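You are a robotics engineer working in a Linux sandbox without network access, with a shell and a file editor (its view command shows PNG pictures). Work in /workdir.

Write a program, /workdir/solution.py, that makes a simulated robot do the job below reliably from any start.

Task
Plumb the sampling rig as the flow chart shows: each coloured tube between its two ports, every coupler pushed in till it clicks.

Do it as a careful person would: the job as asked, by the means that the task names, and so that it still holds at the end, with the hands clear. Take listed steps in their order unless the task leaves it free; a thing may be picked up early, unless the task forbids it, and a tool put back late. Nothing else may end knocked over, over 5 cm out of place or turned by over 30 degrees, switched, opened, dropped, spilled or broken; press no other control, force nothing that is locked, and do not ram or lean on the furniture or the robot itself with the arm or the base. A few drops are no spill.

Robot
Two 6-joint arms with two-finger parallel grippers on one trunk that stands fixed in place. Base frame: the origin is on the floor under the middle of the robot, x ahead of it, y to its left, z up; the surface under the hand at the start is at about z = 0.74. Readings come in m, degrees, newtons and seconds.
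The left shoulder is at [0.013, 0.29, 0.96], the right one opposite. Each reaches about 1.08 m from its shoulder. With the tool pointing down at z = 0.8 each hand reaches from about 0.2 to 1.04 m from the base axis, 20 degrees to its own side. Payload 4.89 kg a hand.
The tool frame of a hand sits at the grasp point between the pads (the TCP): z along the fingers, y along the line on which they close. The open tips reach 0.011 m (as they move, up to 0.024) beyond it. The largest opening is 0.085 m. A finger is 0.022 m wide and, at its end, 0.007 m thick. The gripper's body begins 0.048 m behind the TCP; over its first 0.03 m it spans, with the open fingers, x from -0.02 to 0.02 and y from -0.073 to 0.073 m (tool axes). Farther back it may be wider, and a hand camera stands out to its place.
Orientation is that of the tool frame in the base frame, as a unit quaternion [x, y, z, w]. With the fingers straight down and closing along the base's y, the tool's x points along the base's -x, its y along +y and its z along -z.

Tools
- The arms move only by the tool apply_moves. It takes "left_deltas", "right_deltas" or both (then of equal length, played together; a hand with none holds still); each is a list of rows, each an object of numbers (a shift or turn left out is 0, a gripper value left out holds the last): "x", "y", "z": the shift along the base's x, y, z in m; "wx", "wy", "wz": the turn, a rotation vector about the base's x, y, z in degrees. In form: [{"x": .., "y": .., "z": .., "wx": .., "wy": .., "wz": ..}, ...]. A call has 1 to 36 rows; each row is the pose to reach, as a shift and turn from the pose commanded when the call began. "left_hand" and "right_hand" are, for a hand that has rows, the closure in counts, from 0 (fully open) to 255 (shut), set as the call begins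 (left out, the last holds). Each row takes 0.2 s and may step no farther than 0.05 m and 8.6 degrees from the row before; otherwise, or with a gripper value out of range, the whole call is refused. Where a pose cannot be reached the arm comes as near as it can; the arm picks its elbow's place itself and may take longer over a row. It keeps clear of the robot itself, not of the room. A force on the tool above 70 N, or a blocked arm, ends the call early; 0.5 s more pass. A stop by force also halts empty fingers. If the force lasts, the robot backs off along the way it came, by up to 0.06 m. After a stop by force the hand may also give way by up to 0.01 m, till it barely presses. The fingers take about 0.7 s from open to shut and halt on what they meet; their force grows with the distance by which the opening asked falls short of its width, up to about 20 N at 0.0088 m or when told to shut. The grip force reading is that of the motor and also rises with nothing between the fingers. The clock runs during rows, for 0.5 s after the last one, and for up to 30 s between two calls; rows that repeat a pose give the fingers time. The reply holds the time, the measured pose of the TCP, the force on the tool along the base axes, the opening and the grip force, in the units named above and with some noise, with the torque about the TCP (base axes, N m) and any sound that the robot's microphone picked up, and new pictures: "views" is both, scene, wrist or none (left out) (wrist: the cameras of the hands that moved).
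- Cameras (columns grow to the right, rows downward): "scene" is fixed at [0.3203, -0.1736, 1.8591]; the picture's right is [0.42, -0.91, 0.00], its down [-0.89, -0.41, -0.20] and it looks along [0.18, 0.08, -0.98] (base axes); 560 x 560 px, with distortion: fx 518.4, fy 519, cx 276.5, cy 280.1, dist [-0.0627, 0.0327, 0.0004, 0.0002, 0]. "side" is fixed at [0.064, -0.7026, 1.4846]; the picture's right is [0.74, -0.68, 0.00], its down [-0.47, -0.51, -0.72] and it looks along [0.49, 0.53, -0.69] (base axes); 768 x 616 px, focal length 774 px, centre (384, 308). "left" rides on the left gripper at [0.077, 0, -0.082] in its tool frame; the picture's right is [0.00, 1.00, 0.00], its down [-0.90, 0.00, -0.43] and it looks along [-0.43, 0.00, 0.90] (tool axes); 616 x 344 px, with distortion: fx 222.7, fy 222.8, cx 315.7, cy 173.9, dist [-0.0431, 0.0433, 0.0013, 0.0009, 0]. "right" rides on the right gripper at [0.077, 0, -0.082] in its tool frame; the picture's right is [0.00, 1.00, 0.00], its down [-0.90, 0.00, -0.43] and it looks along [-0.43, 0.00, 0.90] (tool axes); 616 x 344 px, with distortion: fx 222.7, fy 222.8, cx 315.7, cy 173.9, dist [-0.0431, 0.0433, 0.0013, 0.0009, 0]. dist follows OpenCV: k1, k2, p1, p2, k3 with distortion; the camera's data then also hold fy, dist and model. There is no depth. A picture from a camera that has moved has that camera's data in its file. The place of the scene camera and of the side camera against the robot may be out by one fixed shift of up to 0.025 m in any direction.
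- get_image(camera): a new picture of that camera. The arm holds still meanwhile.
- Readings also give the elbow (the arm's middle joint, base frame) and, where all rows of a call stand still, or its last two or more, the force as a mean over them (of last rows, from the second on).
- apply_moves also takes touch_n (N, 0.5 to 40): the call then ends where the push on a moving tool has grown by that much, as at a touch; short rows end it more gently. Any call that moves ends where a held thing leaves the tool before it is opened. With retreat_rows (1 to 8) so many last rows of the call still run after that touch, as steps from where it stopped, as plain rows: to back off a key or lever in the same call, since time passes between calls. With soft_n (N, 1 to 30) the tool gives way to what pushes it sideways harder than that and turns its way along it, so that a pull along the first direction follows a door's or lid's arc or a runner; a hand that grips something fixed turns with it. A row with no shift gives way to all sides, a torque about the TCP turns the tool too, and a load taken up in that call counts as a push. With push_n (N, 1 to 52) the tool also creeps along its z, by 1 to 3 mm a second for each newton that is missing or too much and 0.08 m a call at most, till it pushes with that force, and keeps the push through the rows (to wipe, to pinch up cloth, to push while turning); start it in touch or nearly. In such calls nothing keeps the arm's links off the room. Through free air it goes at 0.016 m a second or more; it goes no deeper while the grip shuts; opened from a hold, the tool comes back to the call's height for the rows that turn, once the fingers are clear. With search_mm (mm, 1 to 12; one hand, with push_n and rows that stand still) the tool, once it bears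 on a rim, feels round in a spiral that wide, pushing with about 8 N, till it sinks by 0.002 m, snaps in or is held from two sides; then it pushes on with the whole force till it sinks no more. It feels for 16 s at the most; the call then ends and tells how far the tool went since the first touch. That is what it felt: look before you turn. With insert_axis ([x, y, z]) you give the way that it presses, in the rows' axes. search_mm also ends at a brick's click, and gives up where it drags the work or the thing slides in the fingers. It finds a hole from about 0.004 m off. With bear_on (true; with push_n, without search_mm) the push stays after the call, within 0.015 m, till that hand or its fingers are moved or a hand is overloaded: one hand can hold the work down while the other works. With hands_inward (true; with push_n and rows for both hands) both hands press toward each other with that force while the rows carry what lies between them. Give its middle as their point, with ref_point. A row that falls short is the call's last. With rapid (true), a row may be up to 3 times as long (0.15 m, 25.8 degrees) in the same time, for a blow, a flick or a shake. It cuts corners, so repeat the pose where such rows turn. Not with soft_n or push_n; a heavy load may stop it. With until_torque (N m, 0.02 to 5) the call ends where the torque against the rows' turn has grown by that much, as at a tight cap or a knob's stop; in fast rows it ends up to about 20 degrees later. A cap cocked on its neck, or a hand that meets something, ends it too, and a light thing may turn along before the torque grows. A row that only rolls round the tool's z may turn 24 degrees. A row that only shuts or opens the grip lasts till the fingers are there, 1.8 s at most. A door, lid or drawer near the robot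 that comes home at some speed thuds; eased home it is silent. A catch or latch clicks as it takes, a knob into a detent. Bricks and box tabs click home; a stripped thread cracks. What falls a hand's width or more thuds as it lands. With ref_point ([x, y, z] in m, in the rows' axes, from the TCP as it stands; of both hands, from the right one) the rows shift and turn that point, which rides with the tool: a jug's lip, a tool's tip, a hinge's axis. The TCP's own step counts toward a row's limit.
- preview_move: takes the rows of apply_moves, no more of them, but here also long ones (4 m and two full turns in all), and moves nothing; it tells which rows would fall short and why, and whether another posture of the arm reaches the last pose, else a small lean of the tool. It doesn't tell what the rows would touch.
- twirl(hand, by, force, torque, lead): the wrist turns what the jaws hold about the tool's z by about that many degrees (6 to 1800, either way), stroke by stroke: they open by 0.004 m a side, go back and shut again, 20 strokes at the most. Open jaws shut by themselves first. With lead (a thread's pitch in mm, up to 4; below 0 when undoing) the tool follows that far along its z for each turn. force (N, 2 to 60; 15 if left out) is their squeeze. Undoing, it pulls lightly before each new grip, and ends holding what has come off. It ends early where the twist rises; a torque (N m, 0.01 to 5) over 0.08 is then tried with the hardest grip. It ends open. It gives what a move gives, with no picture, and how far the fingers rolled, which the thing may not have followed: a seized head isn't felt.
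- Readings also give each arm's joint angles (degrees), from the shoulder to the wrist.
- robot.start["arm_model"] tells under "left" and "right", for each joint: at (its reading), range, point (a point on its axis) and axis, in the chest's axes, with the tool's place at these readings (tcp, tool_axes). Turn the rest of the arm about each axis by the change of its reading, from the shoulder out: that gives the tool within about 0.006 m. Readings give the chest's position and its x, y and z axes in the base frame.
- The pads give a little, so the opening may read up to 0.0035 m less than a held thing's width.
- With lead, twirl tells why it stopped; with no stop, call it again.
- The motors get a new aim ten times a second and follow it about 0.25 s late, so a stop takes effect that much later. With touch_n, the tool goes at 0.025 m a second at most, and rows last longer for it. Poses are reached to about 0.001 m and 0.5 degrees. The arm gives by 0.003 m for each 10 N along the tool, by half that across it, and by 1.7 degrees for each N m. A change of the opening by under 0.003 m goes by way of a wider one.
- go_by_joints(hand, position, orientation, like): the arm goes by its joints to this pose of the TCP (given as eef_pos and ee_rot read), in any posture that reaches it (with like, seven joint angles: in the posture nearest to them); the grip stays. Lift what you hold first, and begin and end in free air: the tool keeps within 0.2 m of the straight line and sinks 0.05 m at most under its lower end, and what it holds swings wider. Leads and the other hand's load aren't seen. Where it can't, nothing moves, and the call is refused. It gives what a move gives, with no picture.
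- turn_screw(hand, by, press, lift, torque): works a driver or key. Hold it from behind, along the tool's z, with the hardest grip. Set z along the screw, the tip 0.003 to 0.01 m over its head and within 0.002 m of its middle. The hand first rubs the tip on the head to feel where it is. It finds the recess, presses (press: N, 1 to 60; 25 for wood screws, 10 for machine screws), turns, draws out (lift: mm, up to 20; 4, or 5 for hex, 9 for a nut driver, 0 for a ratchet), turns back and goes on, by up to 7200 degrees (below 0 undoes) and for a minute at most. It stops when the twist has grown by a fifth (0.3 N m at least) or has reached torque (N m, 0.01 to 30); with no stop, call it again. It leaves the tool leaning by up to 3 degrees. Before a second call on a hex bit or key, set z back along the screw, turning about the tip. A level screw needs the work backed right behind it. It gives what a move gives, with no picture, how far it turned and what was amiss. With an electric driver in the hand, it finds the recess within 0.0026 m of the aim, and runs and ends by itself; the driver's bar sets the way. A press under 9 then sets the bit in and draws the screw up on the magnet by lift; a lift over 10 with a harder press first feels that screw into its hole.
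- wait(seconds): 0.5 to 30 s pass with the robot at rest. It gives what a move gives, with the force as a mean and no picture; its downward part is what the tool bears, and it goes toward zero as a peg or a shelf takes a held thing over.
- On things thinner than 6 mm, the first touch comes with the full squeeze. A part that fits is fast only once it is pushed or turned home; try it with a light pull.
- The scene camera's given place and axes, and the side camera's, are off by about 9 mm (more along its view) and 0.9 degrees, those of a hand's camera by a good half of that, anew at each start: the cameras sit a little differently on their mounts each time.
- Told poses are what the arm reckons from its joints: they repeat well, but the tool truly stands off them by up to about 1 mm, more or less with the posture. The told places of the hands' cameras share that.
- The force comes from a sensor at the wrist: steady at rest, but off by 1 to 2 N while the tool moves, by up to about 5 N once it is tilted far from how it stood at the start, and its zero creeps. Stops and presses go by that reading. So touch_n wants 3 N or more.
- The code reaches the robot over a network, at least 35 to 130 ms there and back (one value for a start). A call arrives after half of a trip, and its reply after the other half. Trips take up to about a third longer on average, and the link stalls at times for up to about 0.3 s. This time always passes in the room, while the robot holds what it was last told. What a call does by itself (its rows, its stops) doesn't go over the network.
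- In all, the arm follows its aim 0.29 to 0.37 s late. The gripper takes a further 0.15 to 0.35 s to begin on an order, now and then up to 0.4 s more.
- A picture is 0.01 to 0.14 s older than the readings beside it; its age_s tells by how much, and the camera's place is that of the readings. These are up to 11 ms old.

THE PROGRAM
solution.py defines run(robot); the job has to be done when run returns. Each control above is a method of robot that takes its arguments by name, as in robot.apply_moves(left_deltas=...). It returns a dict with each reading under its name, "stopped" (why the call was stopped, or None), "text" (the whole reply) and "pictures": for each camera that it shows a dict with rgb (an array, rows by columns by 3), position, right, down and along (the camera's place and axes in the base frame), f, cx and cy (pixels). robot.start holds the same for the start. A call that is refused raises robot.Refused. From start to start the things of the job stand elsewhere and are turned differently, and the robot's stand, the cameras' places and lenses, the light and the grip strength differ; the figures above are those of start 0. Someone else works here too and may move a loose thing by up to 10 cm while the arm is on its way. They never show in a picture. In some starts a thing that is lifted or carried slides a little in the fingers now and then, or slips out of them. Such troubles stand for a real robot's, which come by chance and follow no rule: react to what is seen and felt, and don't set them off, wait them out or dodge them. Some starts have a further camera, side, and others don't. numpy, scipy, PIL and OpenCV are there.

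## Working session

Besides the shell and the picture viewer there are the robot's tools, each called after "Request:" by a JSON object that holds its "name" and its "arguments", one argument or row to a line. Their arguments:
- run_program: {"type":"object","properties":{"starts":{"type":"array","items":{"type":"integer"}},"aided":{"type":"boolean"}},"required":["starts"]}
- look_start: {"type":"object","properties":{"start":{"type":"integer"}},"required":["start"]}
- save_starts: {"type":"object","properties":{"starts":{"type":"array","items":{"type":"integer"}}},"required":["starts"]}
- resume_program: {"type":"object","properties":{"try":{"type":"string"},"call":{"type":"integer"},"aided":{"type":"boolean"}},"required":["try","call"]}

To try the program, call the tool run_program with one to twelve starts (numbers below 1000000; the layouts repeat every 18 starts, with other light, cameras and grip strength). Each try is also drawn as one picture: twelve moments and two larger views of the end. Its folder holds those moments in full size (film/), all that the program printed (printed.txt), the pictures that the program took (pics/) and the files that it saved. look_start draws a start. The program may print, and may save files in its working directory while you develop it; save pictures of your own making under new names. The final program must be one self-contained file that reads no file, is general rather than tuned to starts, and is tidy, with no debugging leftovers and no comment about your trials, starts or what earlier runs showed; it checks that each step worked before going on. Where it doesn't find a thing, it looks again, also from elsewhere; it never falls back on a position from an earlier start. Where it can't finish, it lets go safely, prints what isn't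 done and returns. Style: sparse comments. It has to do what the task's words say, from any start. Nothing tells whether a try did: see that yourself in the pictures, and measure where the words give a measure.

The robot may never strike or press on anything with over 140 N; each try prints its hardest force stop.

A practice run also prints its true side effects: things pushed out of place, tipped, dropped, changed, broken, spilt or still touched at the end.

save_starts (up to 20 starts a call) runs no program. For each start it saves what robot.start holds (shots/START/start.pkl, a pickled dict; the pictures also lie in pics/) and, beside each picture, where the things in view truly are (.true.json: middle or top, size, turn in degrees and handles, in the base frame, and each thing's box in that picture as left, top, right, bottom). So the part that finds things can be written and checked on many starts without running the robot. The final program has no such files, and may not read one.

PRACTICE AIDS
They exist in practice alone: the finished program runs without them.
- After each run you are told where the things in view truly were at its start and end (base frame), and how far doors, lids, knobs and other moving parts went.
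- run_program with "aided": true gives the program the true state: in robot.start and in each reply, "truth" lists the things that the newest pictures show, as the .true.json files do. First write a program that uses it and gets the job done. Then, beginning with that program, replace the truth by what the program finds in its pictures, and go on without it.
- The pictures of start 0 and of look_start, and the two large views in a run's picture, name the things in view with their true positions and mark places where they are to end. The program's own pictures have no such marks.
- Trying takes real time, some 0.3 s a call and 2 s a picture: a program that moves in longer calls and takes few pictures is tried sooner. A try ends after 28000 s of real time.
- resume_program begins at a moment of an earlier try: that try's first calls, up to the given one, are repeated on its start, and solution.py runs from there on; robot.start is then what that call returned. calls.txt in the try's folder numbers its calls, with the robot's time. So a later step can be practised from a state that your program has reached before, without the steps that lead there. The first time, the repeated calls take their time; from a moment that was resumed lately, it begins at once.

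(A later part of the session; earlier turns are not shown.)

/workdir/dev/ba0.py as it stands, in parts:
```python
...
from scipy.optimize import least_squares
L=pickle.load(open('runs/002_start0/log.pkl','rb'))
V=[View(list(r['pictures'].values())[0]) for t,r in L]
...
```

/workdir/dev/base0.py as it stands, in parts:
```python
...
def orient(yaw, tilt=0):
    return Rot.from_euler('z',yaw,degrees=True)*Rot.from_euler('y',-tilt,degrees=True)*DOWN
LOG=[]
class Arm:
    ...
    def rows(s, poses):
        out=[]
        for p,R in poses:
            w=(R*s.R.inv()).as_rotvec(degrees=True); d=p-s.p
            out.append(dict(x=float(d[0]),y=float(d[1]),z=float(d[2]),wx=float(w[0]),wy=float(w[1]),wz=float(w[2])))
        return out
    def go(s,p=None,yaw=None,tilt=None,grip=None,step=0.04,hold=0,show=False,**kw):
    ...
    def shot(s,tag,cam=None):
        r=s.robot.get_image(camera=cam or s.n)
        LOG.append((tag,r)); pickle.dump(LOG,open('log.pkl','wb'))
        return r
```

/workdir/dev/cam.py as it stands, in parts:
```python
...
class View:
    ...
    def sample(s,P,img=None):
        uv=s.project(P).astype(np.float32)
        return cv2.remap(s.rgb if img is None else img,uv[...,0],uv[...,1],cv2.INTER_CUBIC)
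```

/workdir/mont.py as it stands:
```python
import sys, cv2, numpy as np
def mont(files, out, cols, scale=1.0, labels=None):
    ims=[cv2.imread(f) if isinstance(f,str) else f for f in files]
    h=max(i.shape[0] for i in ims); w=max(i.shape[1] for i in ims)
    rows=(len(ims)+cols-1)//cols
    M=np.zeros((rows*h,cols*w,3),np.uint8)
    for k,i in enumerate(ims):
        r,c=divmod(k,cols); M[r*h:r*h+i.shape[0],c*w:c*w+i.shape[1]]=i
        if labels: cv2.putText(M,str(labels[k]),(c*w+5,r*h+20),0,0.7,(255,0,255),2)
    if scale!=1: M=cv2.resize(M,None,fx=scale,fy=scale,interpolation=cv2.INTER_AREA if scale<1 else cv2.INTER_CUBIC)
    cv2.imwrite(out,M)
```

View /workdir/v/a.png

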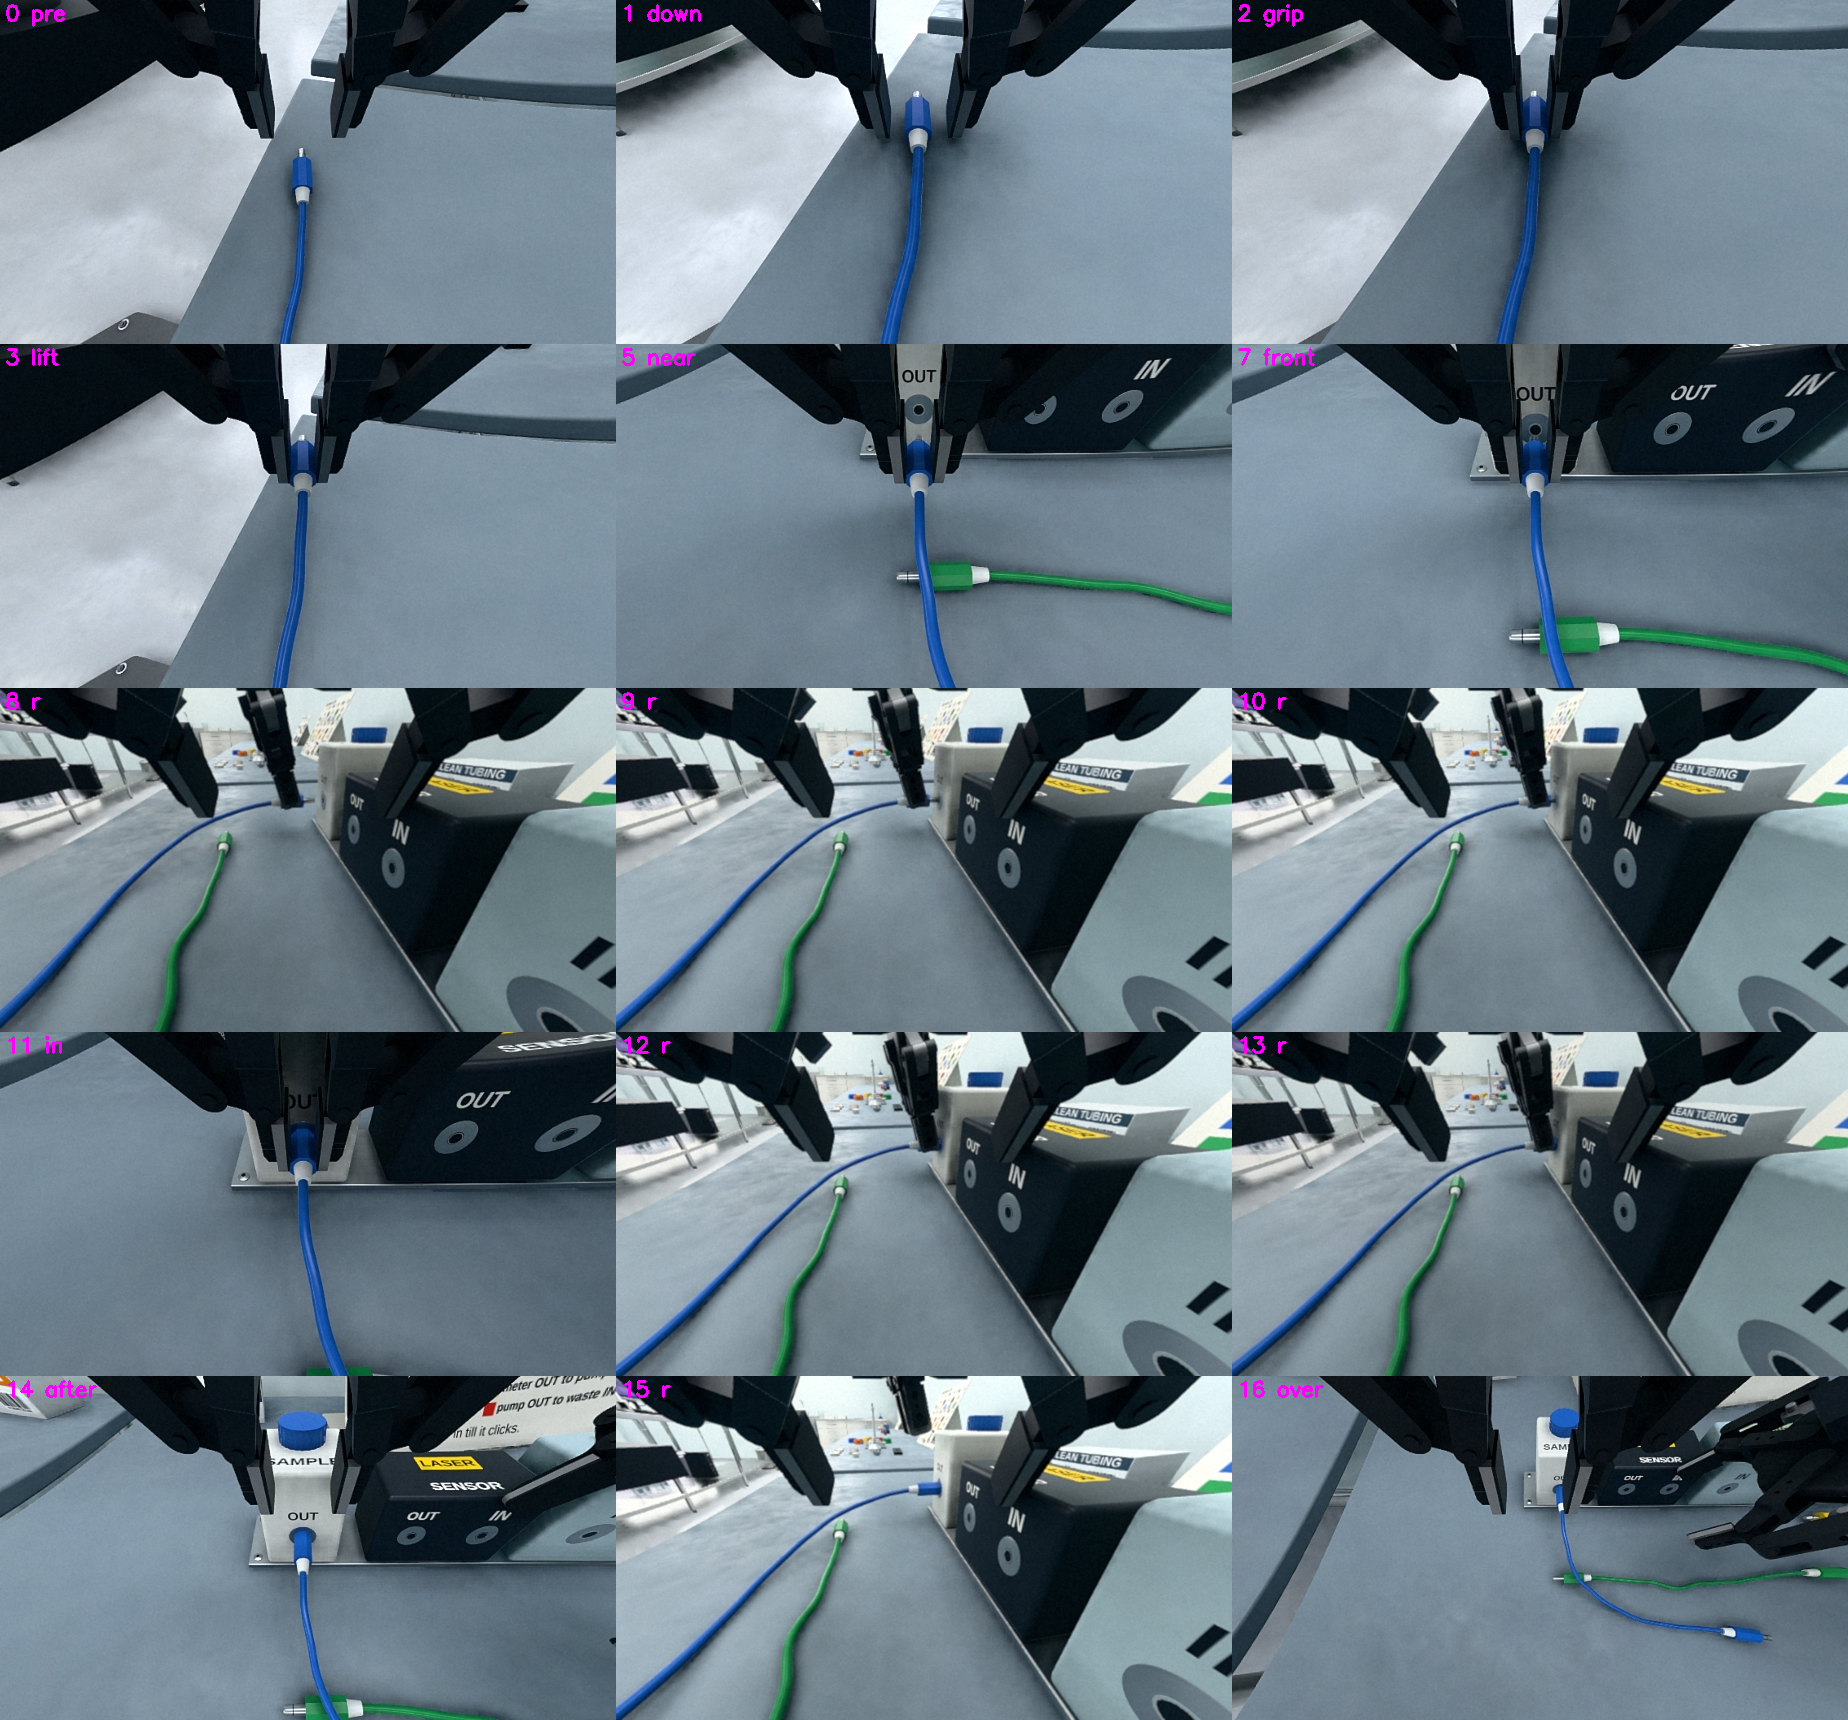

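View /workdir/v/b.png

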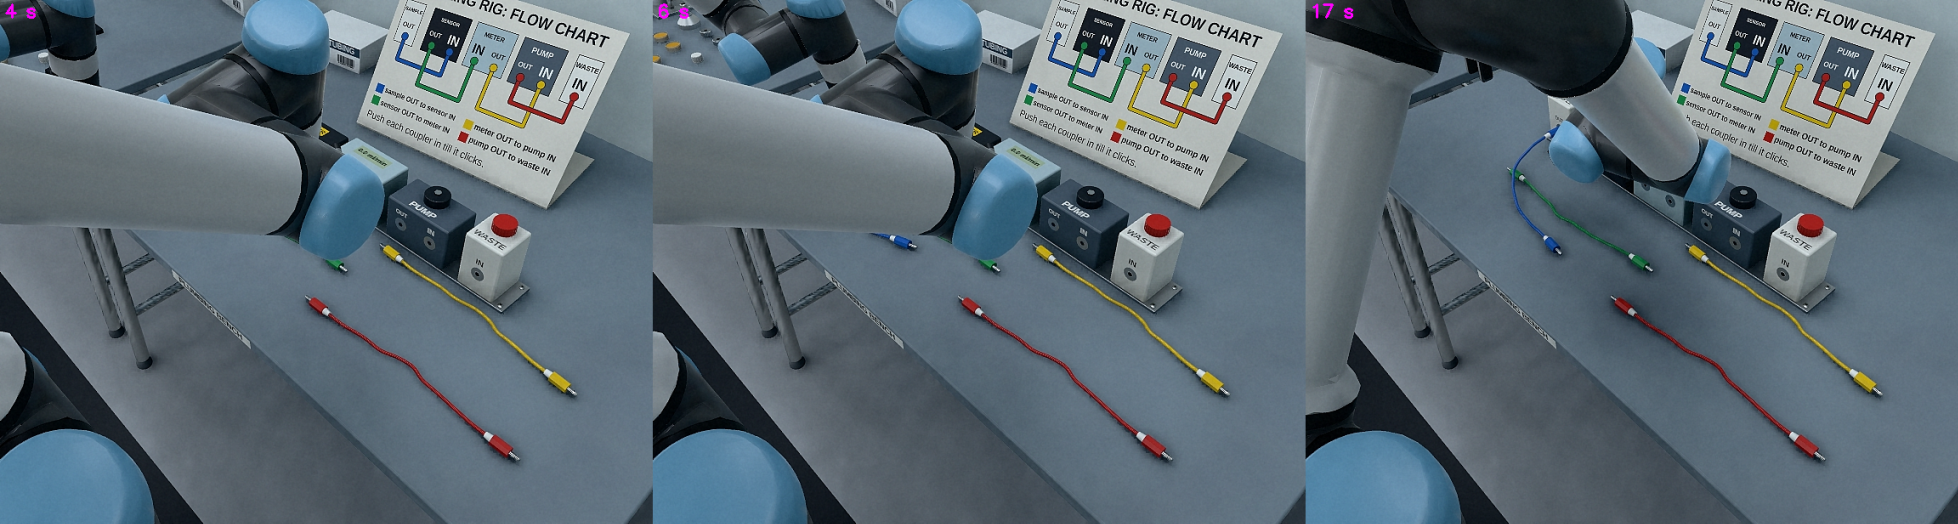

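```bash
cd /workdir; cat dev/base0.py > solution.py; cat >> solution.py <<'E'
def tcp_for(c,yaw,tilt):
    R=orient(yaw,tilt)
    return np.array(c)-R.apply([0,0,0.0205])
def brief(r,n='left'):
    return {k:v for k,v in r.items() if k not in ('text','pictures','truth') and not k.startswith(('right' if n=='left' else 'left','chest')) and 'elbow' not in k and 'joint' not in k}
def run(robot):
    L=Arm(robot,'left'); R=Arm(robot,'right')
    for p,y in (([0.30,0.356,0.767],96),([0.5,0.3,0.767],179),([0.9,-0.3,0.767],0),([0.5,0.2,0.8],20)):
        r=robot.preview_move(left_deltas=L.rows([(np.array(p)+[0,0,0.1],orient(y/2,15)),(np.array(p),orient(y,15))])); print(r)
    R.go([0.45,-0.1,1.0],90,65,hold=1)
    for g,yaw in ((170,90),(170,0),(170,-90),(255,-90),(120,-90)):
        L.go([0.45,0.1,0.90],yaw,0,grip=g,hold=4); R.shot('g'); LOG[-1][1]['pose']=(L.r['left_eef_pos'],L.r['left_ee_rot'])
    R.go([0.45,-0.5,1.05],0,0)
    T=15
    d=np.array([np.cos(np.radians(104.6)),np.sin(np.radians(104.6)),0])
    c=np.array([0.414,0.346,0.747])-0.004*d
    p=tcp_for(c,104.6,T)
    L.go(p+[0,0,0.05],104.6,T,grip=170,hold=1)
    L.go(p+[0,0,0.003],step=0.015,hold=1)
    for k in range(6): L.go(L.p-[0,0,0.001],hold=2)
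    L.go(p,hold=1)
    L.go(grip=255,hold=3); L.shot('grip')
    L.go(p+[0,0,0.04],step=0.015,hold=1)
    port=np.array([0.6752,0.1620,0.7852])
    L.go(tcp_for(port-[0.06,0,0],0,T),0,T,step=0.02,hold=1)
    for dy,dz in ((0,0),(1,0),(2,0),(3,0),(-1,0),(-2,0),(-3,0),(0,1),(0,2),(0,3),(0,-1),(0,-2),(0,-3)):
        q=tcp_for(port+[-0.029,dy/1000,dz/1000],0,T)
        print('=====',dy,dz)
        L.go(q-[0.005,0,0],hold=1)
        for k in (2,4,6,8):
            r=L.go(q+[0.001*k,0,0],step=0.003,hold=2)
            if r['left_wrist_force'][0]<-9: break
        L.go(q-[0.005,0,0],step=0.005,hold=1)
    L.shot('after')
    q=tcp_for(port+[-0.029,0.003,0.002],0,T)
    L.go(q-[0.002,0,0],hold=1)
    r=L.go(hold=2,push_n=16,search_mm=5,insert_axis=[1,0,0]); print(brief(r))
    L.shot('search')
    r=L.go(L.p-[0.002,0,0],hold=2); print(brief(r))
    L.go(grip=160,hold=3)
    L.go(L.p+[-0.01,0,0.06],hold=1); L.shot('after')
E
```

```text
(no output)
```

Request:
{"name": "run_program", "arguments": {
  "starts": [0],
  "aided": true
}}

```text
start 0: the program ran to its end; ended at 165 s after 110 calls; force stops 0; side effects: none; picture: runs/004_start0/film.png
truly, at the start (base frame, m): blue tube middle [0.449, 0.186, 0.743]; blue tube coupler middle [0.414, 0.346, 0.747], turned 20.0 degrees; blue tube coupler middle [0.497, 0.03, 0.747], turned 18.0 degrees; green tube middle [0.556, -0.013, 0.743]; green tube coupler middle [0.559, 0.15, 0.747], turned 5.0 degrees; green tube coupler middle [0.566, -0.176, 0.747], turned 5.0 degrees; yellow tube middle [0.644, -0.382, 0.743]; yellow tube coupler middle [0.648, -0.219, 0.747], turned 0.0 degrees; yellow tube coupler middle [0.628, -0.544, 0.747], turned 0.0 degrees; red tube middle [0.496, -0.385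, 0.743]; red tube coupler middle [0.485, -0.222, 0.747], turned 5.0 degrees; red tube coupler middle [0.494, -0.548, 0.747], turned 6.0 degrees
truly, at the end (base frame, m): blue tube middle [0.538, 0.094, 0.757]; blue tube coupler middle [0.664, 0.162, 0.785], turned -1.0 degrees; blue tube coupler middle [0.478, -0.047, 0.747], turned 167.0 degrees; green tube middle [0.556, -0.013, 0.743]; green tube coupler middle [0.559, 0.15, 0.747], turned 5.0 degrees; green tube coupler middle [0.566, -0.176, 0.747], turned 5.0 degrees; yellow tube middle [0.644, -0.382, 0.743]; yellow tube coupler middle [0.648, -0.219, 0.747], turned 0.0 degrees; yellow tube coupler middle [0.628, -0.544, 0.747], turned 0.0 degrees; red tube middle [0.496, -0.385, 0.743]; red tube coupler middle [0.485, -0.222, 0.747], turned 5.0 degrees; red tube coupler middle [0.494, -0.548, 0.747], turned 6.0 degrees; flow chart middle [0.997, -0.105, 0.873], turned -84.0 degrees
.8 [0.6389 0.165  0.807 ] [0.6393, 0.1649, 0.8074] [0.1, 0.2, 0.1] 0.0141 [12.8, 31.2, 0.0, 110.4, 156.3, 93.2, 12.3]
clock: 159.7
left_eef_pos: [0.6567, 0.1624, 0.8059]
left_ee_rot: [0.005, 0.995, -0.007, 0.101]
left_wrist_force: [-1.3, -0.7, 0.0]
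left_mean force: [-6.86, -0.23, 0.9]
left_ft_torque: [-0.05, -0.05, -0.02]
left_opening: 0.0141
left_finger_force: 20.5
left_joint angles: [12.1, 33.0, 0.0, 105.5, 150.0, 91.7, 11.4]
left_elbow: [0.2848, 0.3649, 1.317]
right_eef_pos: [0.4498, -0.5001, 1.0496]
right_ee_rot: [0.0, 1.0, -0.001, 0.0]
right_wrist_force: [-0.1, -0.5, -0.5]
right_mean force: [-0.51, -0.14, -0.55]
right_ft_torque: [0.06, -0.03, 0.03]
right_opening: 0.0851
right_finger_force: 0.1
right_joint angles: [-31.2, -14.9, 0.0, 116.5, 101.7, 90.1, -31.2]
right_elbow: [-0.0299, -0.357, 1.3711]
left joints allow a turn about the tool's z of: [180.0, -160.0]
the left tool went since the first touch: [0.0149, -0.0026, -0.0016]
chest position: [-0.0002, -0.0002, 0.96]
chest axes: [[1.0, -0.0001, 0.0], [0.0001, 1.0, 0.0], [0.0, 0.0, 1.0]]
heard: snap
stopped in row 3 (left hand): it sank and bears again, or is held from two sides; the commanded pose is now the measured one
{'stopped': 'stopped in row 3 (left hand): it sank and bears again, or is held from two sides; the commanded pose is now the measured one', 'clock': 159.7, 'left_eef_pos': [0.6567, 0.1624, 0.8059], 'left_ee_rot': [0.005, 0.995, -0.007, 0.101], 'left_wrist_force': [-1.3, -0.7, 0.0], 'left_mean force': [-6.86, -0.23, 0.9], 'left_ft_torque': [-0.05, -0.05, -0.02], 'left_opening': 0.0141, 'left_finger_force': 20.5, 'the left tool went since the first touch': [0.0149, -0.0026, -0.0016], 'heard': 'snap', 'stopped in row 3 (left hand)': 'it sank and bears again, or is held from two sides; the commanded pose is now the measured one'}
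left 161.1 [0.6547 0.1624 0.8059] [0.6557, 0.1621, 0.8044] [4.6, -2.1, -3.3] 0.0141 [12.7, 33.0, 0.0, 107.5, 154.8, 93.3, 12.0]
{'stopped': None, 'clock': 161.1, 'left_eef_pos': [0.6557, 0.1621, 0.8044], 'left_ee_rot': [0.002, 0.992, 0.001, 0.128], 'left_wrist_force': [4.6, -2.1, -3.3], 'left_mean force': [3.86, -1.99, -2.97], 'left_ft_torque': [-0.1, 0.15, -0.07], 'left_opening': 0.0141, 'left_finger_force': 19.5}
left 163.8 [0.6547 0.1624 0.8059] [0.6557, 0.162, 0.8044] [0.9, 0.2, 0.6] 0.0319 [12.8, 33.0, 0.0, 107.4, 154.8, 93.4, 12.2]
left 165.1 [0.6447 0.1624 0.8659] [0.6447, 0.1625, 0.866] [-0.3, 0.2, 0.2] 0.0319 [13.0, 25.7, 0.0, 107.3, 147.4, 93.4, 12.4]
```

```bash
cd /workdir; cut -c1-900 runs/004_start0/printed.txt | sed 's/ 0.0141 \[.*//'
```

```text
{'stopped': None, 'text': "left hand would fall short: row 1, 2 (row 1: the arm would meet the robot's body; short by 0.006 m and 1.0 degrees; another posture of the arm reaches the last pose)", 'left hand would fall short': "row 1, 2 (row 1: the arm would meet the robot's body; short by 0.006 m and 1.0 degrees; another posture of the arm reaches the last pose)", 'truth': [{'name': 'blue tube', 'centre': [0.449, 0.186, 0.743], 'corners': [[0.42, 0.323, 0.747], [0.491, 0.053, 0.747], [0.491, 0.053, 0.747], [0.42, 0.323, 0.747]], 'top_z': 0.747}, {'name': 'blue tube coupler', 'centre': [0.414, 0.346, 0.747], 'size': [0.014, 0.014, 0.05], 'yaw': 20.0, 'tilt': 90, 'foot_top_z': [0.74, 0.754]}, {'name': 'blue tube coupler', 'centre': [0.497, 0.03, 0.747], 'size': [0.014, 0.014, 0.05], 'yaw': 18.0, 'tilt': 90, 'foot_top_z': [0.74, 0.754]}, {'name': 'green tube', 'centre': [0.556, -0.013, 0.743
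{'stopped': None, 'text': 'every row is in reach', 'every row is in reach': '', 'truth': [{'name': 'blue tube', 'centre': [0.449, 0.186, 0.743], 'corners': [[0.42, 0.323, 0.747], [0.491, 0.053, 0.747], [0.491, 0.053, 0.747], [0.42, 0.323, 0.747]], 'top_z': 0.747}, {'name': 'blue tube coupler', 'centre': [0.414, 0.346, 0.747], 'size': [0.014, 0.014, 0.05], 'yaw': 20.0, 'tilt': 90, 'foot_top_z': [0.74, 0.754]}, {'name': 'blue tube coupler', 'centre': [0.497, 0.03, 0.747], 'size': [0.014, 0.014, 0.05], 'yaw': 18.0, 'tilt': 90, 'foot_top_z': [0.74, 0.754]}, {'name': 'green tube', 'centre': [0.556, -0.013, 0.743], 'corners': [[0.56, 0.127, 0.747], [0.566, -0.153, 0.747], [0.566, -0.153, 0.747], [0.56, 0.127, 0.747]], 'top_z': 0.747}, {'name': 'green tube coupler', 'centre': [0.559, 0.15, 0.747], 'size': [0.014, 0.014, 0.05], 'yaw': 5.0, 'tilt': 90, 'foot_top_z': [0.74, 0.754]}, {'name': 'gree
{'stopped': None, 'text': 'left hand would fall short: row 1, 2 (row 1: joint 3 at its end (1 is at the shoulder); short by 0.179 m and 5.0 degrees; no clear posture reaches the last pose from here)', 'left hand would fall short': 'row 1, 2 (row 1: joint 3 at its end (1 is at the shoulder); short by 0.179 m and 5.0 degrees; no clear posture reaches the last pose from here)', 'truth': [{'name': 'blue tube', 'centre': [0.449, 0.186, 0.743], 'corners': [[0.42, 0.323, 0.747], [0.491, 0.053, 0.747], [0.491, 0.053, 0.747], [0.42, 0.323, 0.747]], 'top_z': 0.747}, {'name': 'blue tube coupler', 'centre': [0.414, 0.346, 0.747], 'size': [0.014, 0.014, 0.05], 'yaw': 20.0, 'tilt': 90, 'foot_top_z': [0.74, 0.754]}, {'name': 'blue tube coupler', 'centre': [0.497, 0.03, 0.747], 'size': [0.014, 0.014, 0.05], 'yaw': 18.0, 'tilt': 90, 'foot_top_z': [0.74, 0.754]}, {'name': 'green tube', 'centre': [0.556, -
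{'stopped': None, 'text': 'every row is in reach', 'every row is in reach': '', 'truth': [{'name': 'blue tube', 'centre': [0.449, 0.186, 0.743], 'corners': [[0.42, 0.323, 0.747], [0.491, 0.053, 0.747], [0.491, 0.053, 0.747], [0.42, 0.323, 0.747]], 'top_z': 0.747}, {'name': 'blue tube coupler', 'centre': [0.414, 0.346, 0.747], 'size': [0.014, 0.014, 0.05], 'yaw': 20.0, 'tilt': 90, 'foot_top_z': [0.74, 0.754]}, {'name': 'blue tube coupler', 'centre': [0.497, 0.03, 0.747], 'size': [0.014, 0.014, 0.05], 'yaw': 18.0, 'tilt': 90, 'foot_top_z': [0.74, 0.754]}, {'name': 'green tube', 'centre': [0.556, -0.013, 0.743], 'corners': [[0.56, 0.127, 0.747], [0.566, -0.153, 0.747], [0.566, -0.153, 0.747], [0.56, 0.127, 0.747]], 'top_z': 0.747}, {'name': 'green tube coupler', 'centre': [0.559, 0.15, 0.747], 'size': [0.014, 0.014, 0.05], 'yaw': 5.0, 'tilt': 90, 'foot_top_z': [0.74, 0.754]}, {'name': 'gree
right 4.1 [ 0.45 -0.1   1.  ] [0.45, -0.0998, 1.0004] [-1.4, 2.5, -7.1] 0.0851 [-5.0, -1.0, 0.0, 133.4, 121.6, 25.3, -101.8]
left 8.0 [0.45 0.1  0.9 ] [0.4505, 0.1005, 0.9004] [-0.2, -0.6, 0.3] 0.0281 [23.9, 10.0, 0.0, 117.1, 127.1, 89.9, 113.8]
left 12.0 [0.45 0.1  0.9 ] [0.4504, 0.1004, 0.9005] [-0.2, 0.2, 0.5] 0.0281 [23.9, 10.0, 0.0, 117.1, 127.0, 89.8, 23.8]
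left 15.9 [0.45 0.1  0.9 ] [0.4505, 0.1002, 0.9001] [-0.4, 0.3, 0.4] 0.0281 [24.0, 10.0, 0.0, 117.1, 127.1, 90.0, -65.9]
left 18.3 [0.45 0.1  0.9 ] [0.4505, 0.1002, 0.9001] [-0.4, 0.3, 0.5] 0.0 [24.0, 10.0, 0.0, 117.1, 127.1, 90.0, -65.9]
left 21.1 [0.45 0.1  0.9 ] [0.4505, 0.1002, 0.9001] [-0.2, 0.3, 0.5] 0.0448 [24.0, 10.0, 0.0, 117.1, 127.1, 90.0, -65.9]
right 24.9 [ 0.45 -0.5   1.05] [0.4503, -0.5004, 1.0496] [-0.1, 0.4, 0.1] 0.0851 [-31.3, -14.9, 0.0, 116.5, 101.7, 90.0, -31.2]
left 31.2 [0.4163 0.337  0.8168] [0.4164, 0.3373, 0.8172] [-0.4, 0.2, 0.4] 0.0289 [1.5, 7.4, 0.0, 138.1, 141.1, 104.5, 106.7]
left 32.9 [0.4163 0.337  0.7698] [0.4163, 0.3369, 0.7699] [-0.4, 0.2, 1.1] 0.0289 [1.6, 15.9, 0.0, 140.0, 151.5, 104.6, 106.7]
left 34.2 [0.4163 0.337  0.7688] [0.4161, 0.3368, 0.7687] [-0.3, -0.2, 1.0] 0.0289 [1.6, 16.1, 0.0, 140.0, 151.7, 104.5, 106.7]
left 35.5 [0.4163 0.337  0.7678] [0.4162, 0.3369, 0.7677] [-0.5, -0.1, 0.6] 0.0289 [1.6, 16.3, 0.0, 140.0, 151.9, 104.5, 106.7]
left 36.8 [0.4163 0.337  0.7668] [0.416, 0.3369, 0.7668] [-0.4, 0.1, 0.6] 0.0289 [1.6, 16.5, 0.0, 140.1, 152.2, 104.5, 106.7]
left 38.1 [0.4163 0.337  0.7658] [0.4163, 0.3369, 0.766] [-0.5, 0.2, 1.1] 0.0289 [1.6, 16.7, 0.0, 140.1, 152.4, 104.5, 106.7]
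left 39.5 [0.4163 0.337  0.7648] [0.4163, 0.3369, 0.7657] [-0.8, 0.5, 3.1] 0.0289 [1.6, 16.7, 0.0, 140.1, 152.5, 104.5, 106.7]
left 40.8 [0.4163 0.337  0.7638] [0.4164, 0.3369, 0.7657] [-0.9, 1.0, 4.3] 0.0289 [1.6, 16.7, 0.0, 140.1, 152.5, 104.6, 106.7]
left 41.9 [0.4163 0.337  0.7668] [0.4161, 0.337, 0.7665] [-1.0, 0.1, 0.4] 0.0289 [1.6, 16.5, 0.0, 140.1, 152.2, 104.5, 106.7]
left 44.0 [0.4163 0.337  0.7668] [0.4161, 0.337, 0.7665] [-0.8, -0.1, 0.7]
left 45.6 [0.4163 0.337  0.8068] [0.4165, 0.337, 0.807] [-0.6, 0.1, -0.1]
left 49.3 [0.6099 0.162  0.805 ] [0.6096, 0.1621, 0.8048] [0.3, 0.2, -0.2]
===== 0 0
left 50.4 [0.6359 0.162  0.805 ] [0.636, 0.1623, 0.8054] [0.1, -0.4, 0.1]
left 52.1 [0.6429 0.162  0.805 ] [0.6423, 0.1621, 0.8052] [-0.7, 0.1, -1.2]
left 53.4 [0.6449 0.162  0.805 ] [0.6442, 0.1621, 0.8043] [-1.8, -1.0, -2.0]
left 54.7 [0.6469 0.162  0.805 ] [0.6456, 0.1618, 0.8045] [-3.5, 0.0, -2.1]
left 56.0 [0.6489 0.162  0.805 ] [0.6482, 0.1621, 0.8046] [-3.4, -1.2, -2.3]
left 57.6 [0.6359 0.162  0.805 ] [0.6364, 0.162, 0.8052] [0.7, -0.1, 0.5]
===== 1 0
left 58.8 [0.6359 0.163  0.805 ] [0.6358, 0.1631, 0.805] [0.7, 0.2, 0.6]
left 60.5 [0.6429 0.163  0.805 ] [0.6426, 0.1626, 0.8048] [-1.2, -1.8, -0.2]
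left 61.8 [0.6449 0.163  0.805 ] [0.6439, 0.1626, 0.8045] [-1.6, -2.9, -1.3]
left 63.1 [0.6469 0.163  0.805 ] [0.6454, 0.1623, 0.8045] [-3.8, -4.1, -1.1]
left 64.4 [0.6489 0.163  0.805 ] [0.6481, 0.1625, 0.8044] [-2.7, -3.3, -1.4]
left 65.9 [0.6359 0.163  0.805 ] [0.6357, 0.1635, 0.8053] [1.1, -0.4, 0.2]
===== 2 0
left 67.0 [0.6359 0.164  0.805 ] [0.6358, 0.1635, 0.8054] [0.9, -0.4, 0.0]
left 68.8 [0.6429 0.164  0.805 ] [0.6413, 0.1641, 0.8051] [-6.5, 0.2, 2.1]
left 70.1 [0.6449 0.164  0.805 ] [0.6442, 0.1625, 0.8048] [-0.8, -3.5, -0.1]
left 71.4 [0.6469 0.164  0.805 ] [0.6456, 0.1627, 0.8048] [-3.8, -4.0, 1.2]
left 72.7 [0.6489 0.164  0.805 ] [0.6477, 0.1626, 0.8049] [-2.7, -5.2, 0.9]
left 74.2 [0.6359 0.164  0.805 ] [0.6358, 0.1641, 0.8046] [0.8, 0.3, -0.3]
===== 3 0
left 75.3 [0.6359 0.165  0.805 ] [0.6355, 0.1651, 0.8045] [1.0, 0.0, -0.1]
left 77.0 [0.6429 0.165  0.805 ] [0.6417, 0.1649, 0.8053] [-3.6, -0.2, 0.1]
left 78.4 [0.6449 0.165  0.805 ] [0.6418, 0.1649, 0.8052] [-9.0, -0.4, 1.4]
left 79.7 [0.6469 0.165  0.805 ] [0.6421, 0.1647, 0.805] [-14.0, -0.7, 2.7]
left 81.2 [0.6359 0.165  0.805 ] [0.6359, 0.1647, 0.8048] [1.2, -0.3, -0.3]
===== -1 0
left 82.3 [0.6359 0.161  0.805 ] [0.6359, 0.1611, 0.805] [0.7, 0.4, -0.1]
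left 84.0 [0.6429 0.161  0.805 ] [0.6425, 0.1609, 0.8048] [-0.9, 1.6, -0.3]
left 85.4 [0.6449 0.161  0.805 ] [0.6444, 0.1617, 0.8048] [-1.6, 2.9, -0.3]
left 86.7 [0.6469 0.161  0.805 ] [0.6462, 0.1619, 0.8049] [-3.5, 3.8, 0.9]
left 88.0 [0.6489 0.161  0.805 ] [0.6482, 0.1619, 0.8048] [-2.3, 3.3, 0.6]
left 89.5 [0.6359 0.161  0.805 ] [0.6356, 0.1613, 0.8051] [1.4, -0.2, 0.2]
===== -2 0
left 90.6 [0.6359 0.16   0.805 ] [0.6362, 0.1603, 0.8049] [0.5, 0.3, 0.3]
left 92.3 [0.6429 0.16   0.805 ] [0.6415, 0.1598, 0.8047] [-3.2, 0.8, 0.3]
left 93.7 [0.6449 0.16   0.805 ] [0.6417, 0.1599, 0.8045] [-8.6, -0.3, 1.9]
left 95.0 [0.6469 0.16   0.805 ] [0.6423, 0.1602, 0.8047] [-11.8, 0.8, 0.1]
left 96.5 [0.6359 0.16   0.805 ] [0.6359, 0.1604, 0.8045] [0.8, -0.8, -0.3]
===== -3 0
left 97.6 [0.6359 0.159  0.805 ] [0.6363, 0.1592, 0.8046] [0.5, -0.6, 0.1]
left 99.3 [0.6429 0.159  0.805 ] [0.6415, 0.159, 0.8049] [-4.1, 0.4, 0.9]
left 100.6 [0.6449 0.159  0.805 ] [0.6416, 0.159, 0.8048] [-8.6, -0.4, 2.0]
left 101.9 [0.6469 0.159  0.805 ] [0.6419, 0.159, 0.8047] [-14.6, 0.7, 0.9]
left 103.5 [0.6359 0.159  0.805 ] [0.6357, 0.1591, 0.8051] [0.6, 0.0, 0.3]
===== 0 1
left 104.6 [0.6359 0.162  0.806 ] [0.6354, 0.1623, 0.8062] [0.4, -0.4, 0.3]
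left 106.3 [0.6429 0.162  0.806 ] [0.6426, 0.1624, 0.8058] [-1.0, -0.3, -1.1]
left 107.6 [0.6449 0.162  0.806 ] [0.6448, 0.1623, 0.805] [-1.5, -1.1, -2.7]
left 108.9 [0.6469 0.162  0.806 ] [0.6461, 0.1621, 0.8049] [-3.6, -0.5, -2.4]
left 110.2 [0.6489 0.162  0.806 ] [0.6485, 0.1621, 0.8049] [-2.4, 0.0, -2.4]
left 111.7 [0.6359 0.162  0.806 ] [0.636, 0.1628, 0.8063] [0.6, 0.1, 0.2]
===== 0 2
left 112.8 [0.6359 0.162  0.807 ] [0.6359, 0.1626, 0.8067] [0.9, 0.0, 0.3]
left 114.6 [0.6429 0.162  0.807 ] [0.6415, 0.1623, 0.8068] [-3.1, 0.8, 0.7]
left 115.9 [0.6449 0.162  0.807 ] [0.6441, 0.1623, 0.8053] [-2.2, -1.2, -3.2]
left 117.2 [0.6469 0.162  0.807 ] [0.6454, 0.1624, 0.8054] [-3.2, -0.3, -3.5]
left 118.5 [0.6489 0.162  0.807 ] [0.6481, 0.1623, 0.8052] [-2.4, -0.2, -3.9]
left 120.0 [0.6359 0.162  0.807 ] [0.6361, 0.162, 0.8072] [0.8, 0.1, 0.1]
===== 0 3
left 121.1 [0.6359 0.162  0.808 ] [0.6359, 0.1619, 0.8081] [0.6, -0.3, -0.5]
left 122.8 [0.6429 0.162  0.808 ] [0.6414, 0.1623, 0.8083] [-4.5, 0.4, 1.2]
left 124.2 [0.6449 0.162  0.808 ] [0.6415, 0.1624, 0.8082] [-8.4, -0.9, 1.9]
left 125.5 [0.6469 0.162  0.808 ] [0.6417, 0.1624, 0.808] [-14.6, 0.0, 2.7]
left 127.0 [0.6359 0.162  0.808 ] [0.6361, 0.1618, 0.8081] [0.8, 0.3, 0.5]
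===== 0 -1
left 128.1 [0.6359 0.162  0.804 ] [0.6358, 0.1619, 0.804] [0.3, 0.1, 0.6]
left 129.8 [0.6429 0.162  0.804 ] [0.642, 0.1623, 0.8039] [0.8, 0.1, -0.3]
left 131.1 [0.6449 0.162  0.804 ] [0.6441, 0.1622, 0.8046] [-1.4, -0.5, 1.3]
left 132.5 [0.6469 0.162  0.804 ] [0.6457, 0.1621, 0.8046] [-3.4, 0.3, 3.0]
left 133.8 [0.6489 0.162  0.804 ] [0.6482, 0.1623, 0.8045] [-2.8, -1.1, 3.1]
left 135.3 [0.6359 0.162  0.804 ] [0.6362, 0.1618, 0.8044] [0.7, -0.1, 0.2]
===== 0 -2
left 136.5 [0.6359 0.162  0.803 ] [0.6363, 0.1618, 0.8034] [1.0, -0.1, 0.3]
left 138.2 [0.6429 0.162  0.803 ] [0.6426, 0.1624, 0.8038] [-0.8, 0.0, 0.5]
left 139.5 [0.6449 0.162  0.803 ] [0.6444, 0.162, 0.8042] [-2.2, -0.2, 3.8]
left 140.8 [0.6469 0.162  0.803 ] [0.6457, 0.1621, 0.8044] [-3.5, 0.4, 3.5]
left 142.1 [0.6489 0.162  0.803 ] [0.6485, 0.1624, 0.8044] [-2.5, -0.8, 2.7]
left 143.6 [0.6359 0.162  0.803 ] [0.6362, 0.1617, 0.8029] [1.3, 0.1, 0.0]
===== 0 -3
left 144.7 [0.6359 0.162  0.802 ] [0.6362, 0.1619, 0.8023] [1.1, 0.6, -0.3]
left 146.5 [0.6429 0.162  0.802 ] [0.6413, 0.1621, 0.8018] [-3.3, -1.3, 0.6]
left 147.8 [0.6449 0.162  0.802 ] [0.6414, 0.1621, 0.8017] [-8.6, -0.4, 2.3]
left 149.2 [0.6469 0.162  0.802 ] [0.6416, 0.1621, 0.8016] [-15.3, 0.0, 3.7]
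left 150.7 [0.6359 0.162  0.802 ] [0.6359, 0.1618, 0.8024] [0.6, -0.1, -0.7]
left 151.8 [0.6389 0.165  0.807 ] [0.6393, 0.1649, 0.8074] [0.1, 0.2, 0.1]
clock: 159.7
left_eef_pos: [0.6567, 0.1624, 0.8059]
left_ee_rot: [0.005, 0.995, -0.007, 0.101]
left_wrist_force: [-1.3, -0.7, 0.0]
left_mean force: [-6.86, -0.23, 0.9]
left_ft_torque: [-0.05, -0.05, -0.02]
left_opening: 0.0141
left_finger_force: 20.5
left_joint angles: [12.1, 33.0, 0.0, 105.5, 150.0, 91.7, 11.4]
left_elbow: [0.2848, 0.3649, 1.317]
right_eef_pos: [0.4498, -0.5001, 1.0496]
right_ee_rot: [0.0, 1.0, -0.001, 0.0]
right_wrist_force: [-0.1, -0.5, -0.5]
right_mean force: [-0.51, -0.14, -0.55]
right_ft_torque: [0.06, -0.03, 0.03]
right_opening: 0.0851
right_finger_force: 0.1
right_joint angles: [-31.2, -14.9, 0.0, 116.5, 101.7, 90.1, -31.2]
right_elbow: [-0.0299, -0.357, 1.3711]
left joints allow a turn about the tool's z of: [180.0, -160.0]
the left tool went since the first touch: [0.0149, -0.0026, -0.0016]
chest position: [-0.0002, -0.0002, 0.96]
chest axes: [[1.0, -0.0001, 0.0], [0.0001, 1.0, 0.0], [0.0, 0.0, 1.0]]
heard: snap
stopped in row 3 (left hand): it sank and bears again, or is held from two sides; the commanded pose is now the measured one
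{'stopped': 'stopped in row 3 (left hand): it sank and bears again, or is held from two sides; the commanded pose is now the measured one', 'clock': 159.7, 'left_eef_pos': [0.6567, 0.1624, 0.8059], 'left_ee_rot': [0.005, 0.995, -0.007, 0.101], 'left_wrist_force': [-1.3, -0.7, 0.0], 'left_mean force': [-6.86, -0.23, 0.9], 'left_ft_torque': [-0.05, -0.05, -0.02], 'left_opening': 0.0141, 'left_finger_force': 20.5, 'the left tool went since the first touch': [0.0149, -0.0026, -0.0016], 'heard': 'snap', 'stopped in row 3 (left hand)': 'it sank and bears again, or is held from two sides; the commanded pose is now the measured one'}
left 161.1 [0.6547 0.1624 0.8059] [0.6557, 0.1621, 0.8044] [4.6, -2.1, -3.3]
{'stopped': None, 'clock': 161.1, 'left_eef_pos': [0.6557, 0.1621, 0.8044], 'left_ee_rot': [0.002, 0.992, 0.001, 0.128], 'left_wrist_force': [4.6, -2.1, -3.3], 'left_mean force': [3.86, -1.99, -2.97], 'left_ft_torque': [-0.1, 0.15, -0.07], 'left_opening': 0.0141, 'left_finger_force': 19.5}
left 163.8 [0.6547 0.1624 0.8059] [0.6557, 0.162, 0.8044] [0.9, 0.2, 0.6] 0.0319 [12.8, 33.0, 0.0, 107.4, 154.8, 93.4, 12.2]
left 165.1 [0.6447 0.1624 0.8659] [0.6447, 0.1625, 0.866] [-0.3, 0.2, 0.2] 0.0319 [13.0, 25.7, 0.0, 107.3, 147.4, 93.4, 12.4]
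```

```bash
cd /workdir; cat > dev/grip.py <<'E'
import sys; sys.path+=['dev','.']
from cam import *; import pickle
from mont import mont
L=pickle.load(open('runs/004_start0/log.pkl','rb'))
out=[]
for t,r in L[:5]:
    v=View(r['pictures']['right']); p=np.array(r['pose'][0])
    s=0.0005
    X,Z=np.meshgrid(np.arange(-0.16,0.14,s),np.arange(0.27,-0.04,-s))
    im=np.ascontiguousarray(v.sample(p+np.stack([X,0*X,Z],-1))[...,::-1])
    im=(255*(im/255.)**0.6).astype(np.uint8)
    for k in range(-16,15,2):
        x=int((k*0.01+0.16)/s); cv2.line(im,(x,0),(x,1000),(0,0,255) if k==0 else (0,200,0),1); cv2.putText(im,str(k),(x+2,610),0,0.4,(0,0,255))
    for k in range(-4,27,2):
        y=int((0.27-k*0.01)/s); cv2.line(im,(0,y),(1000,y),(0,0,255) if k==0 else (0,200,0),1); cv2.putText(im,str(k),(2,y-2),0,0.4,(0,0,255))
    out.append(im)
mont(out,'v/a.png',3)
# camera place against the told tool pose
import re
for run in ('002','004'):
  for t,r in pickle.load(open(f'runs/{run}_start0/log.pkl','rb')): pass
lines=[l for l in open('runs/002_start0/printed.txt') if l.startswith('left ') and '[' in l]
L=pickle.load(open('runs/002_start0/log.pkl','rb'))
for l,(t,r) in zip(lines[:26],L[1:27]):
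    p=np.array(eval(re.findall(r'\[[^\]]*\]',l)[1])); v=View(r['pictures']['left'])
    print(((p-v.p0)@v.R0*1000).round(1))
E
python3 dev/grip.py
```

```text
[ -0.5  33.3 106.1]
[ -1.2  33.1 107. ]
[ -0.2  32.9 106.4]
[ -0.3  33.1 107. ]
[ -0.5  33.  106.1]
[ -1.2  33.2 107.1]
[-1.000e-01  3.300e+01  1.064e+02]
[ -0.5  33.5 106.8]
[ -0.6  33.2 106.4]
[ -1.1  33.4 107. ]
[1.000e-01 3.300e+01 1.063e+02]
[ -0.3  33.2 107.1]
[ -0.6  33.3 106.1]
[ -1.2  33.4 106.9]
[ -0.   32.9 106.5]
[ -0.5  33.2 107.1]
[ -0.3  33.1 106.6]
[ -1.   33.1 106.9]
[ -0.3  33.1 106.3]
[ -0.6  33.7 106.7]
[ -0.5  32.9 106.9]
[  1.5  33.9 107.5]
[  1.1  33.6 106.9]
[  0.9  33.5 107.1]
[ -0.3  33.1 107.1]
[-1.000e-01  3.290e+01  1.069e+02]
```

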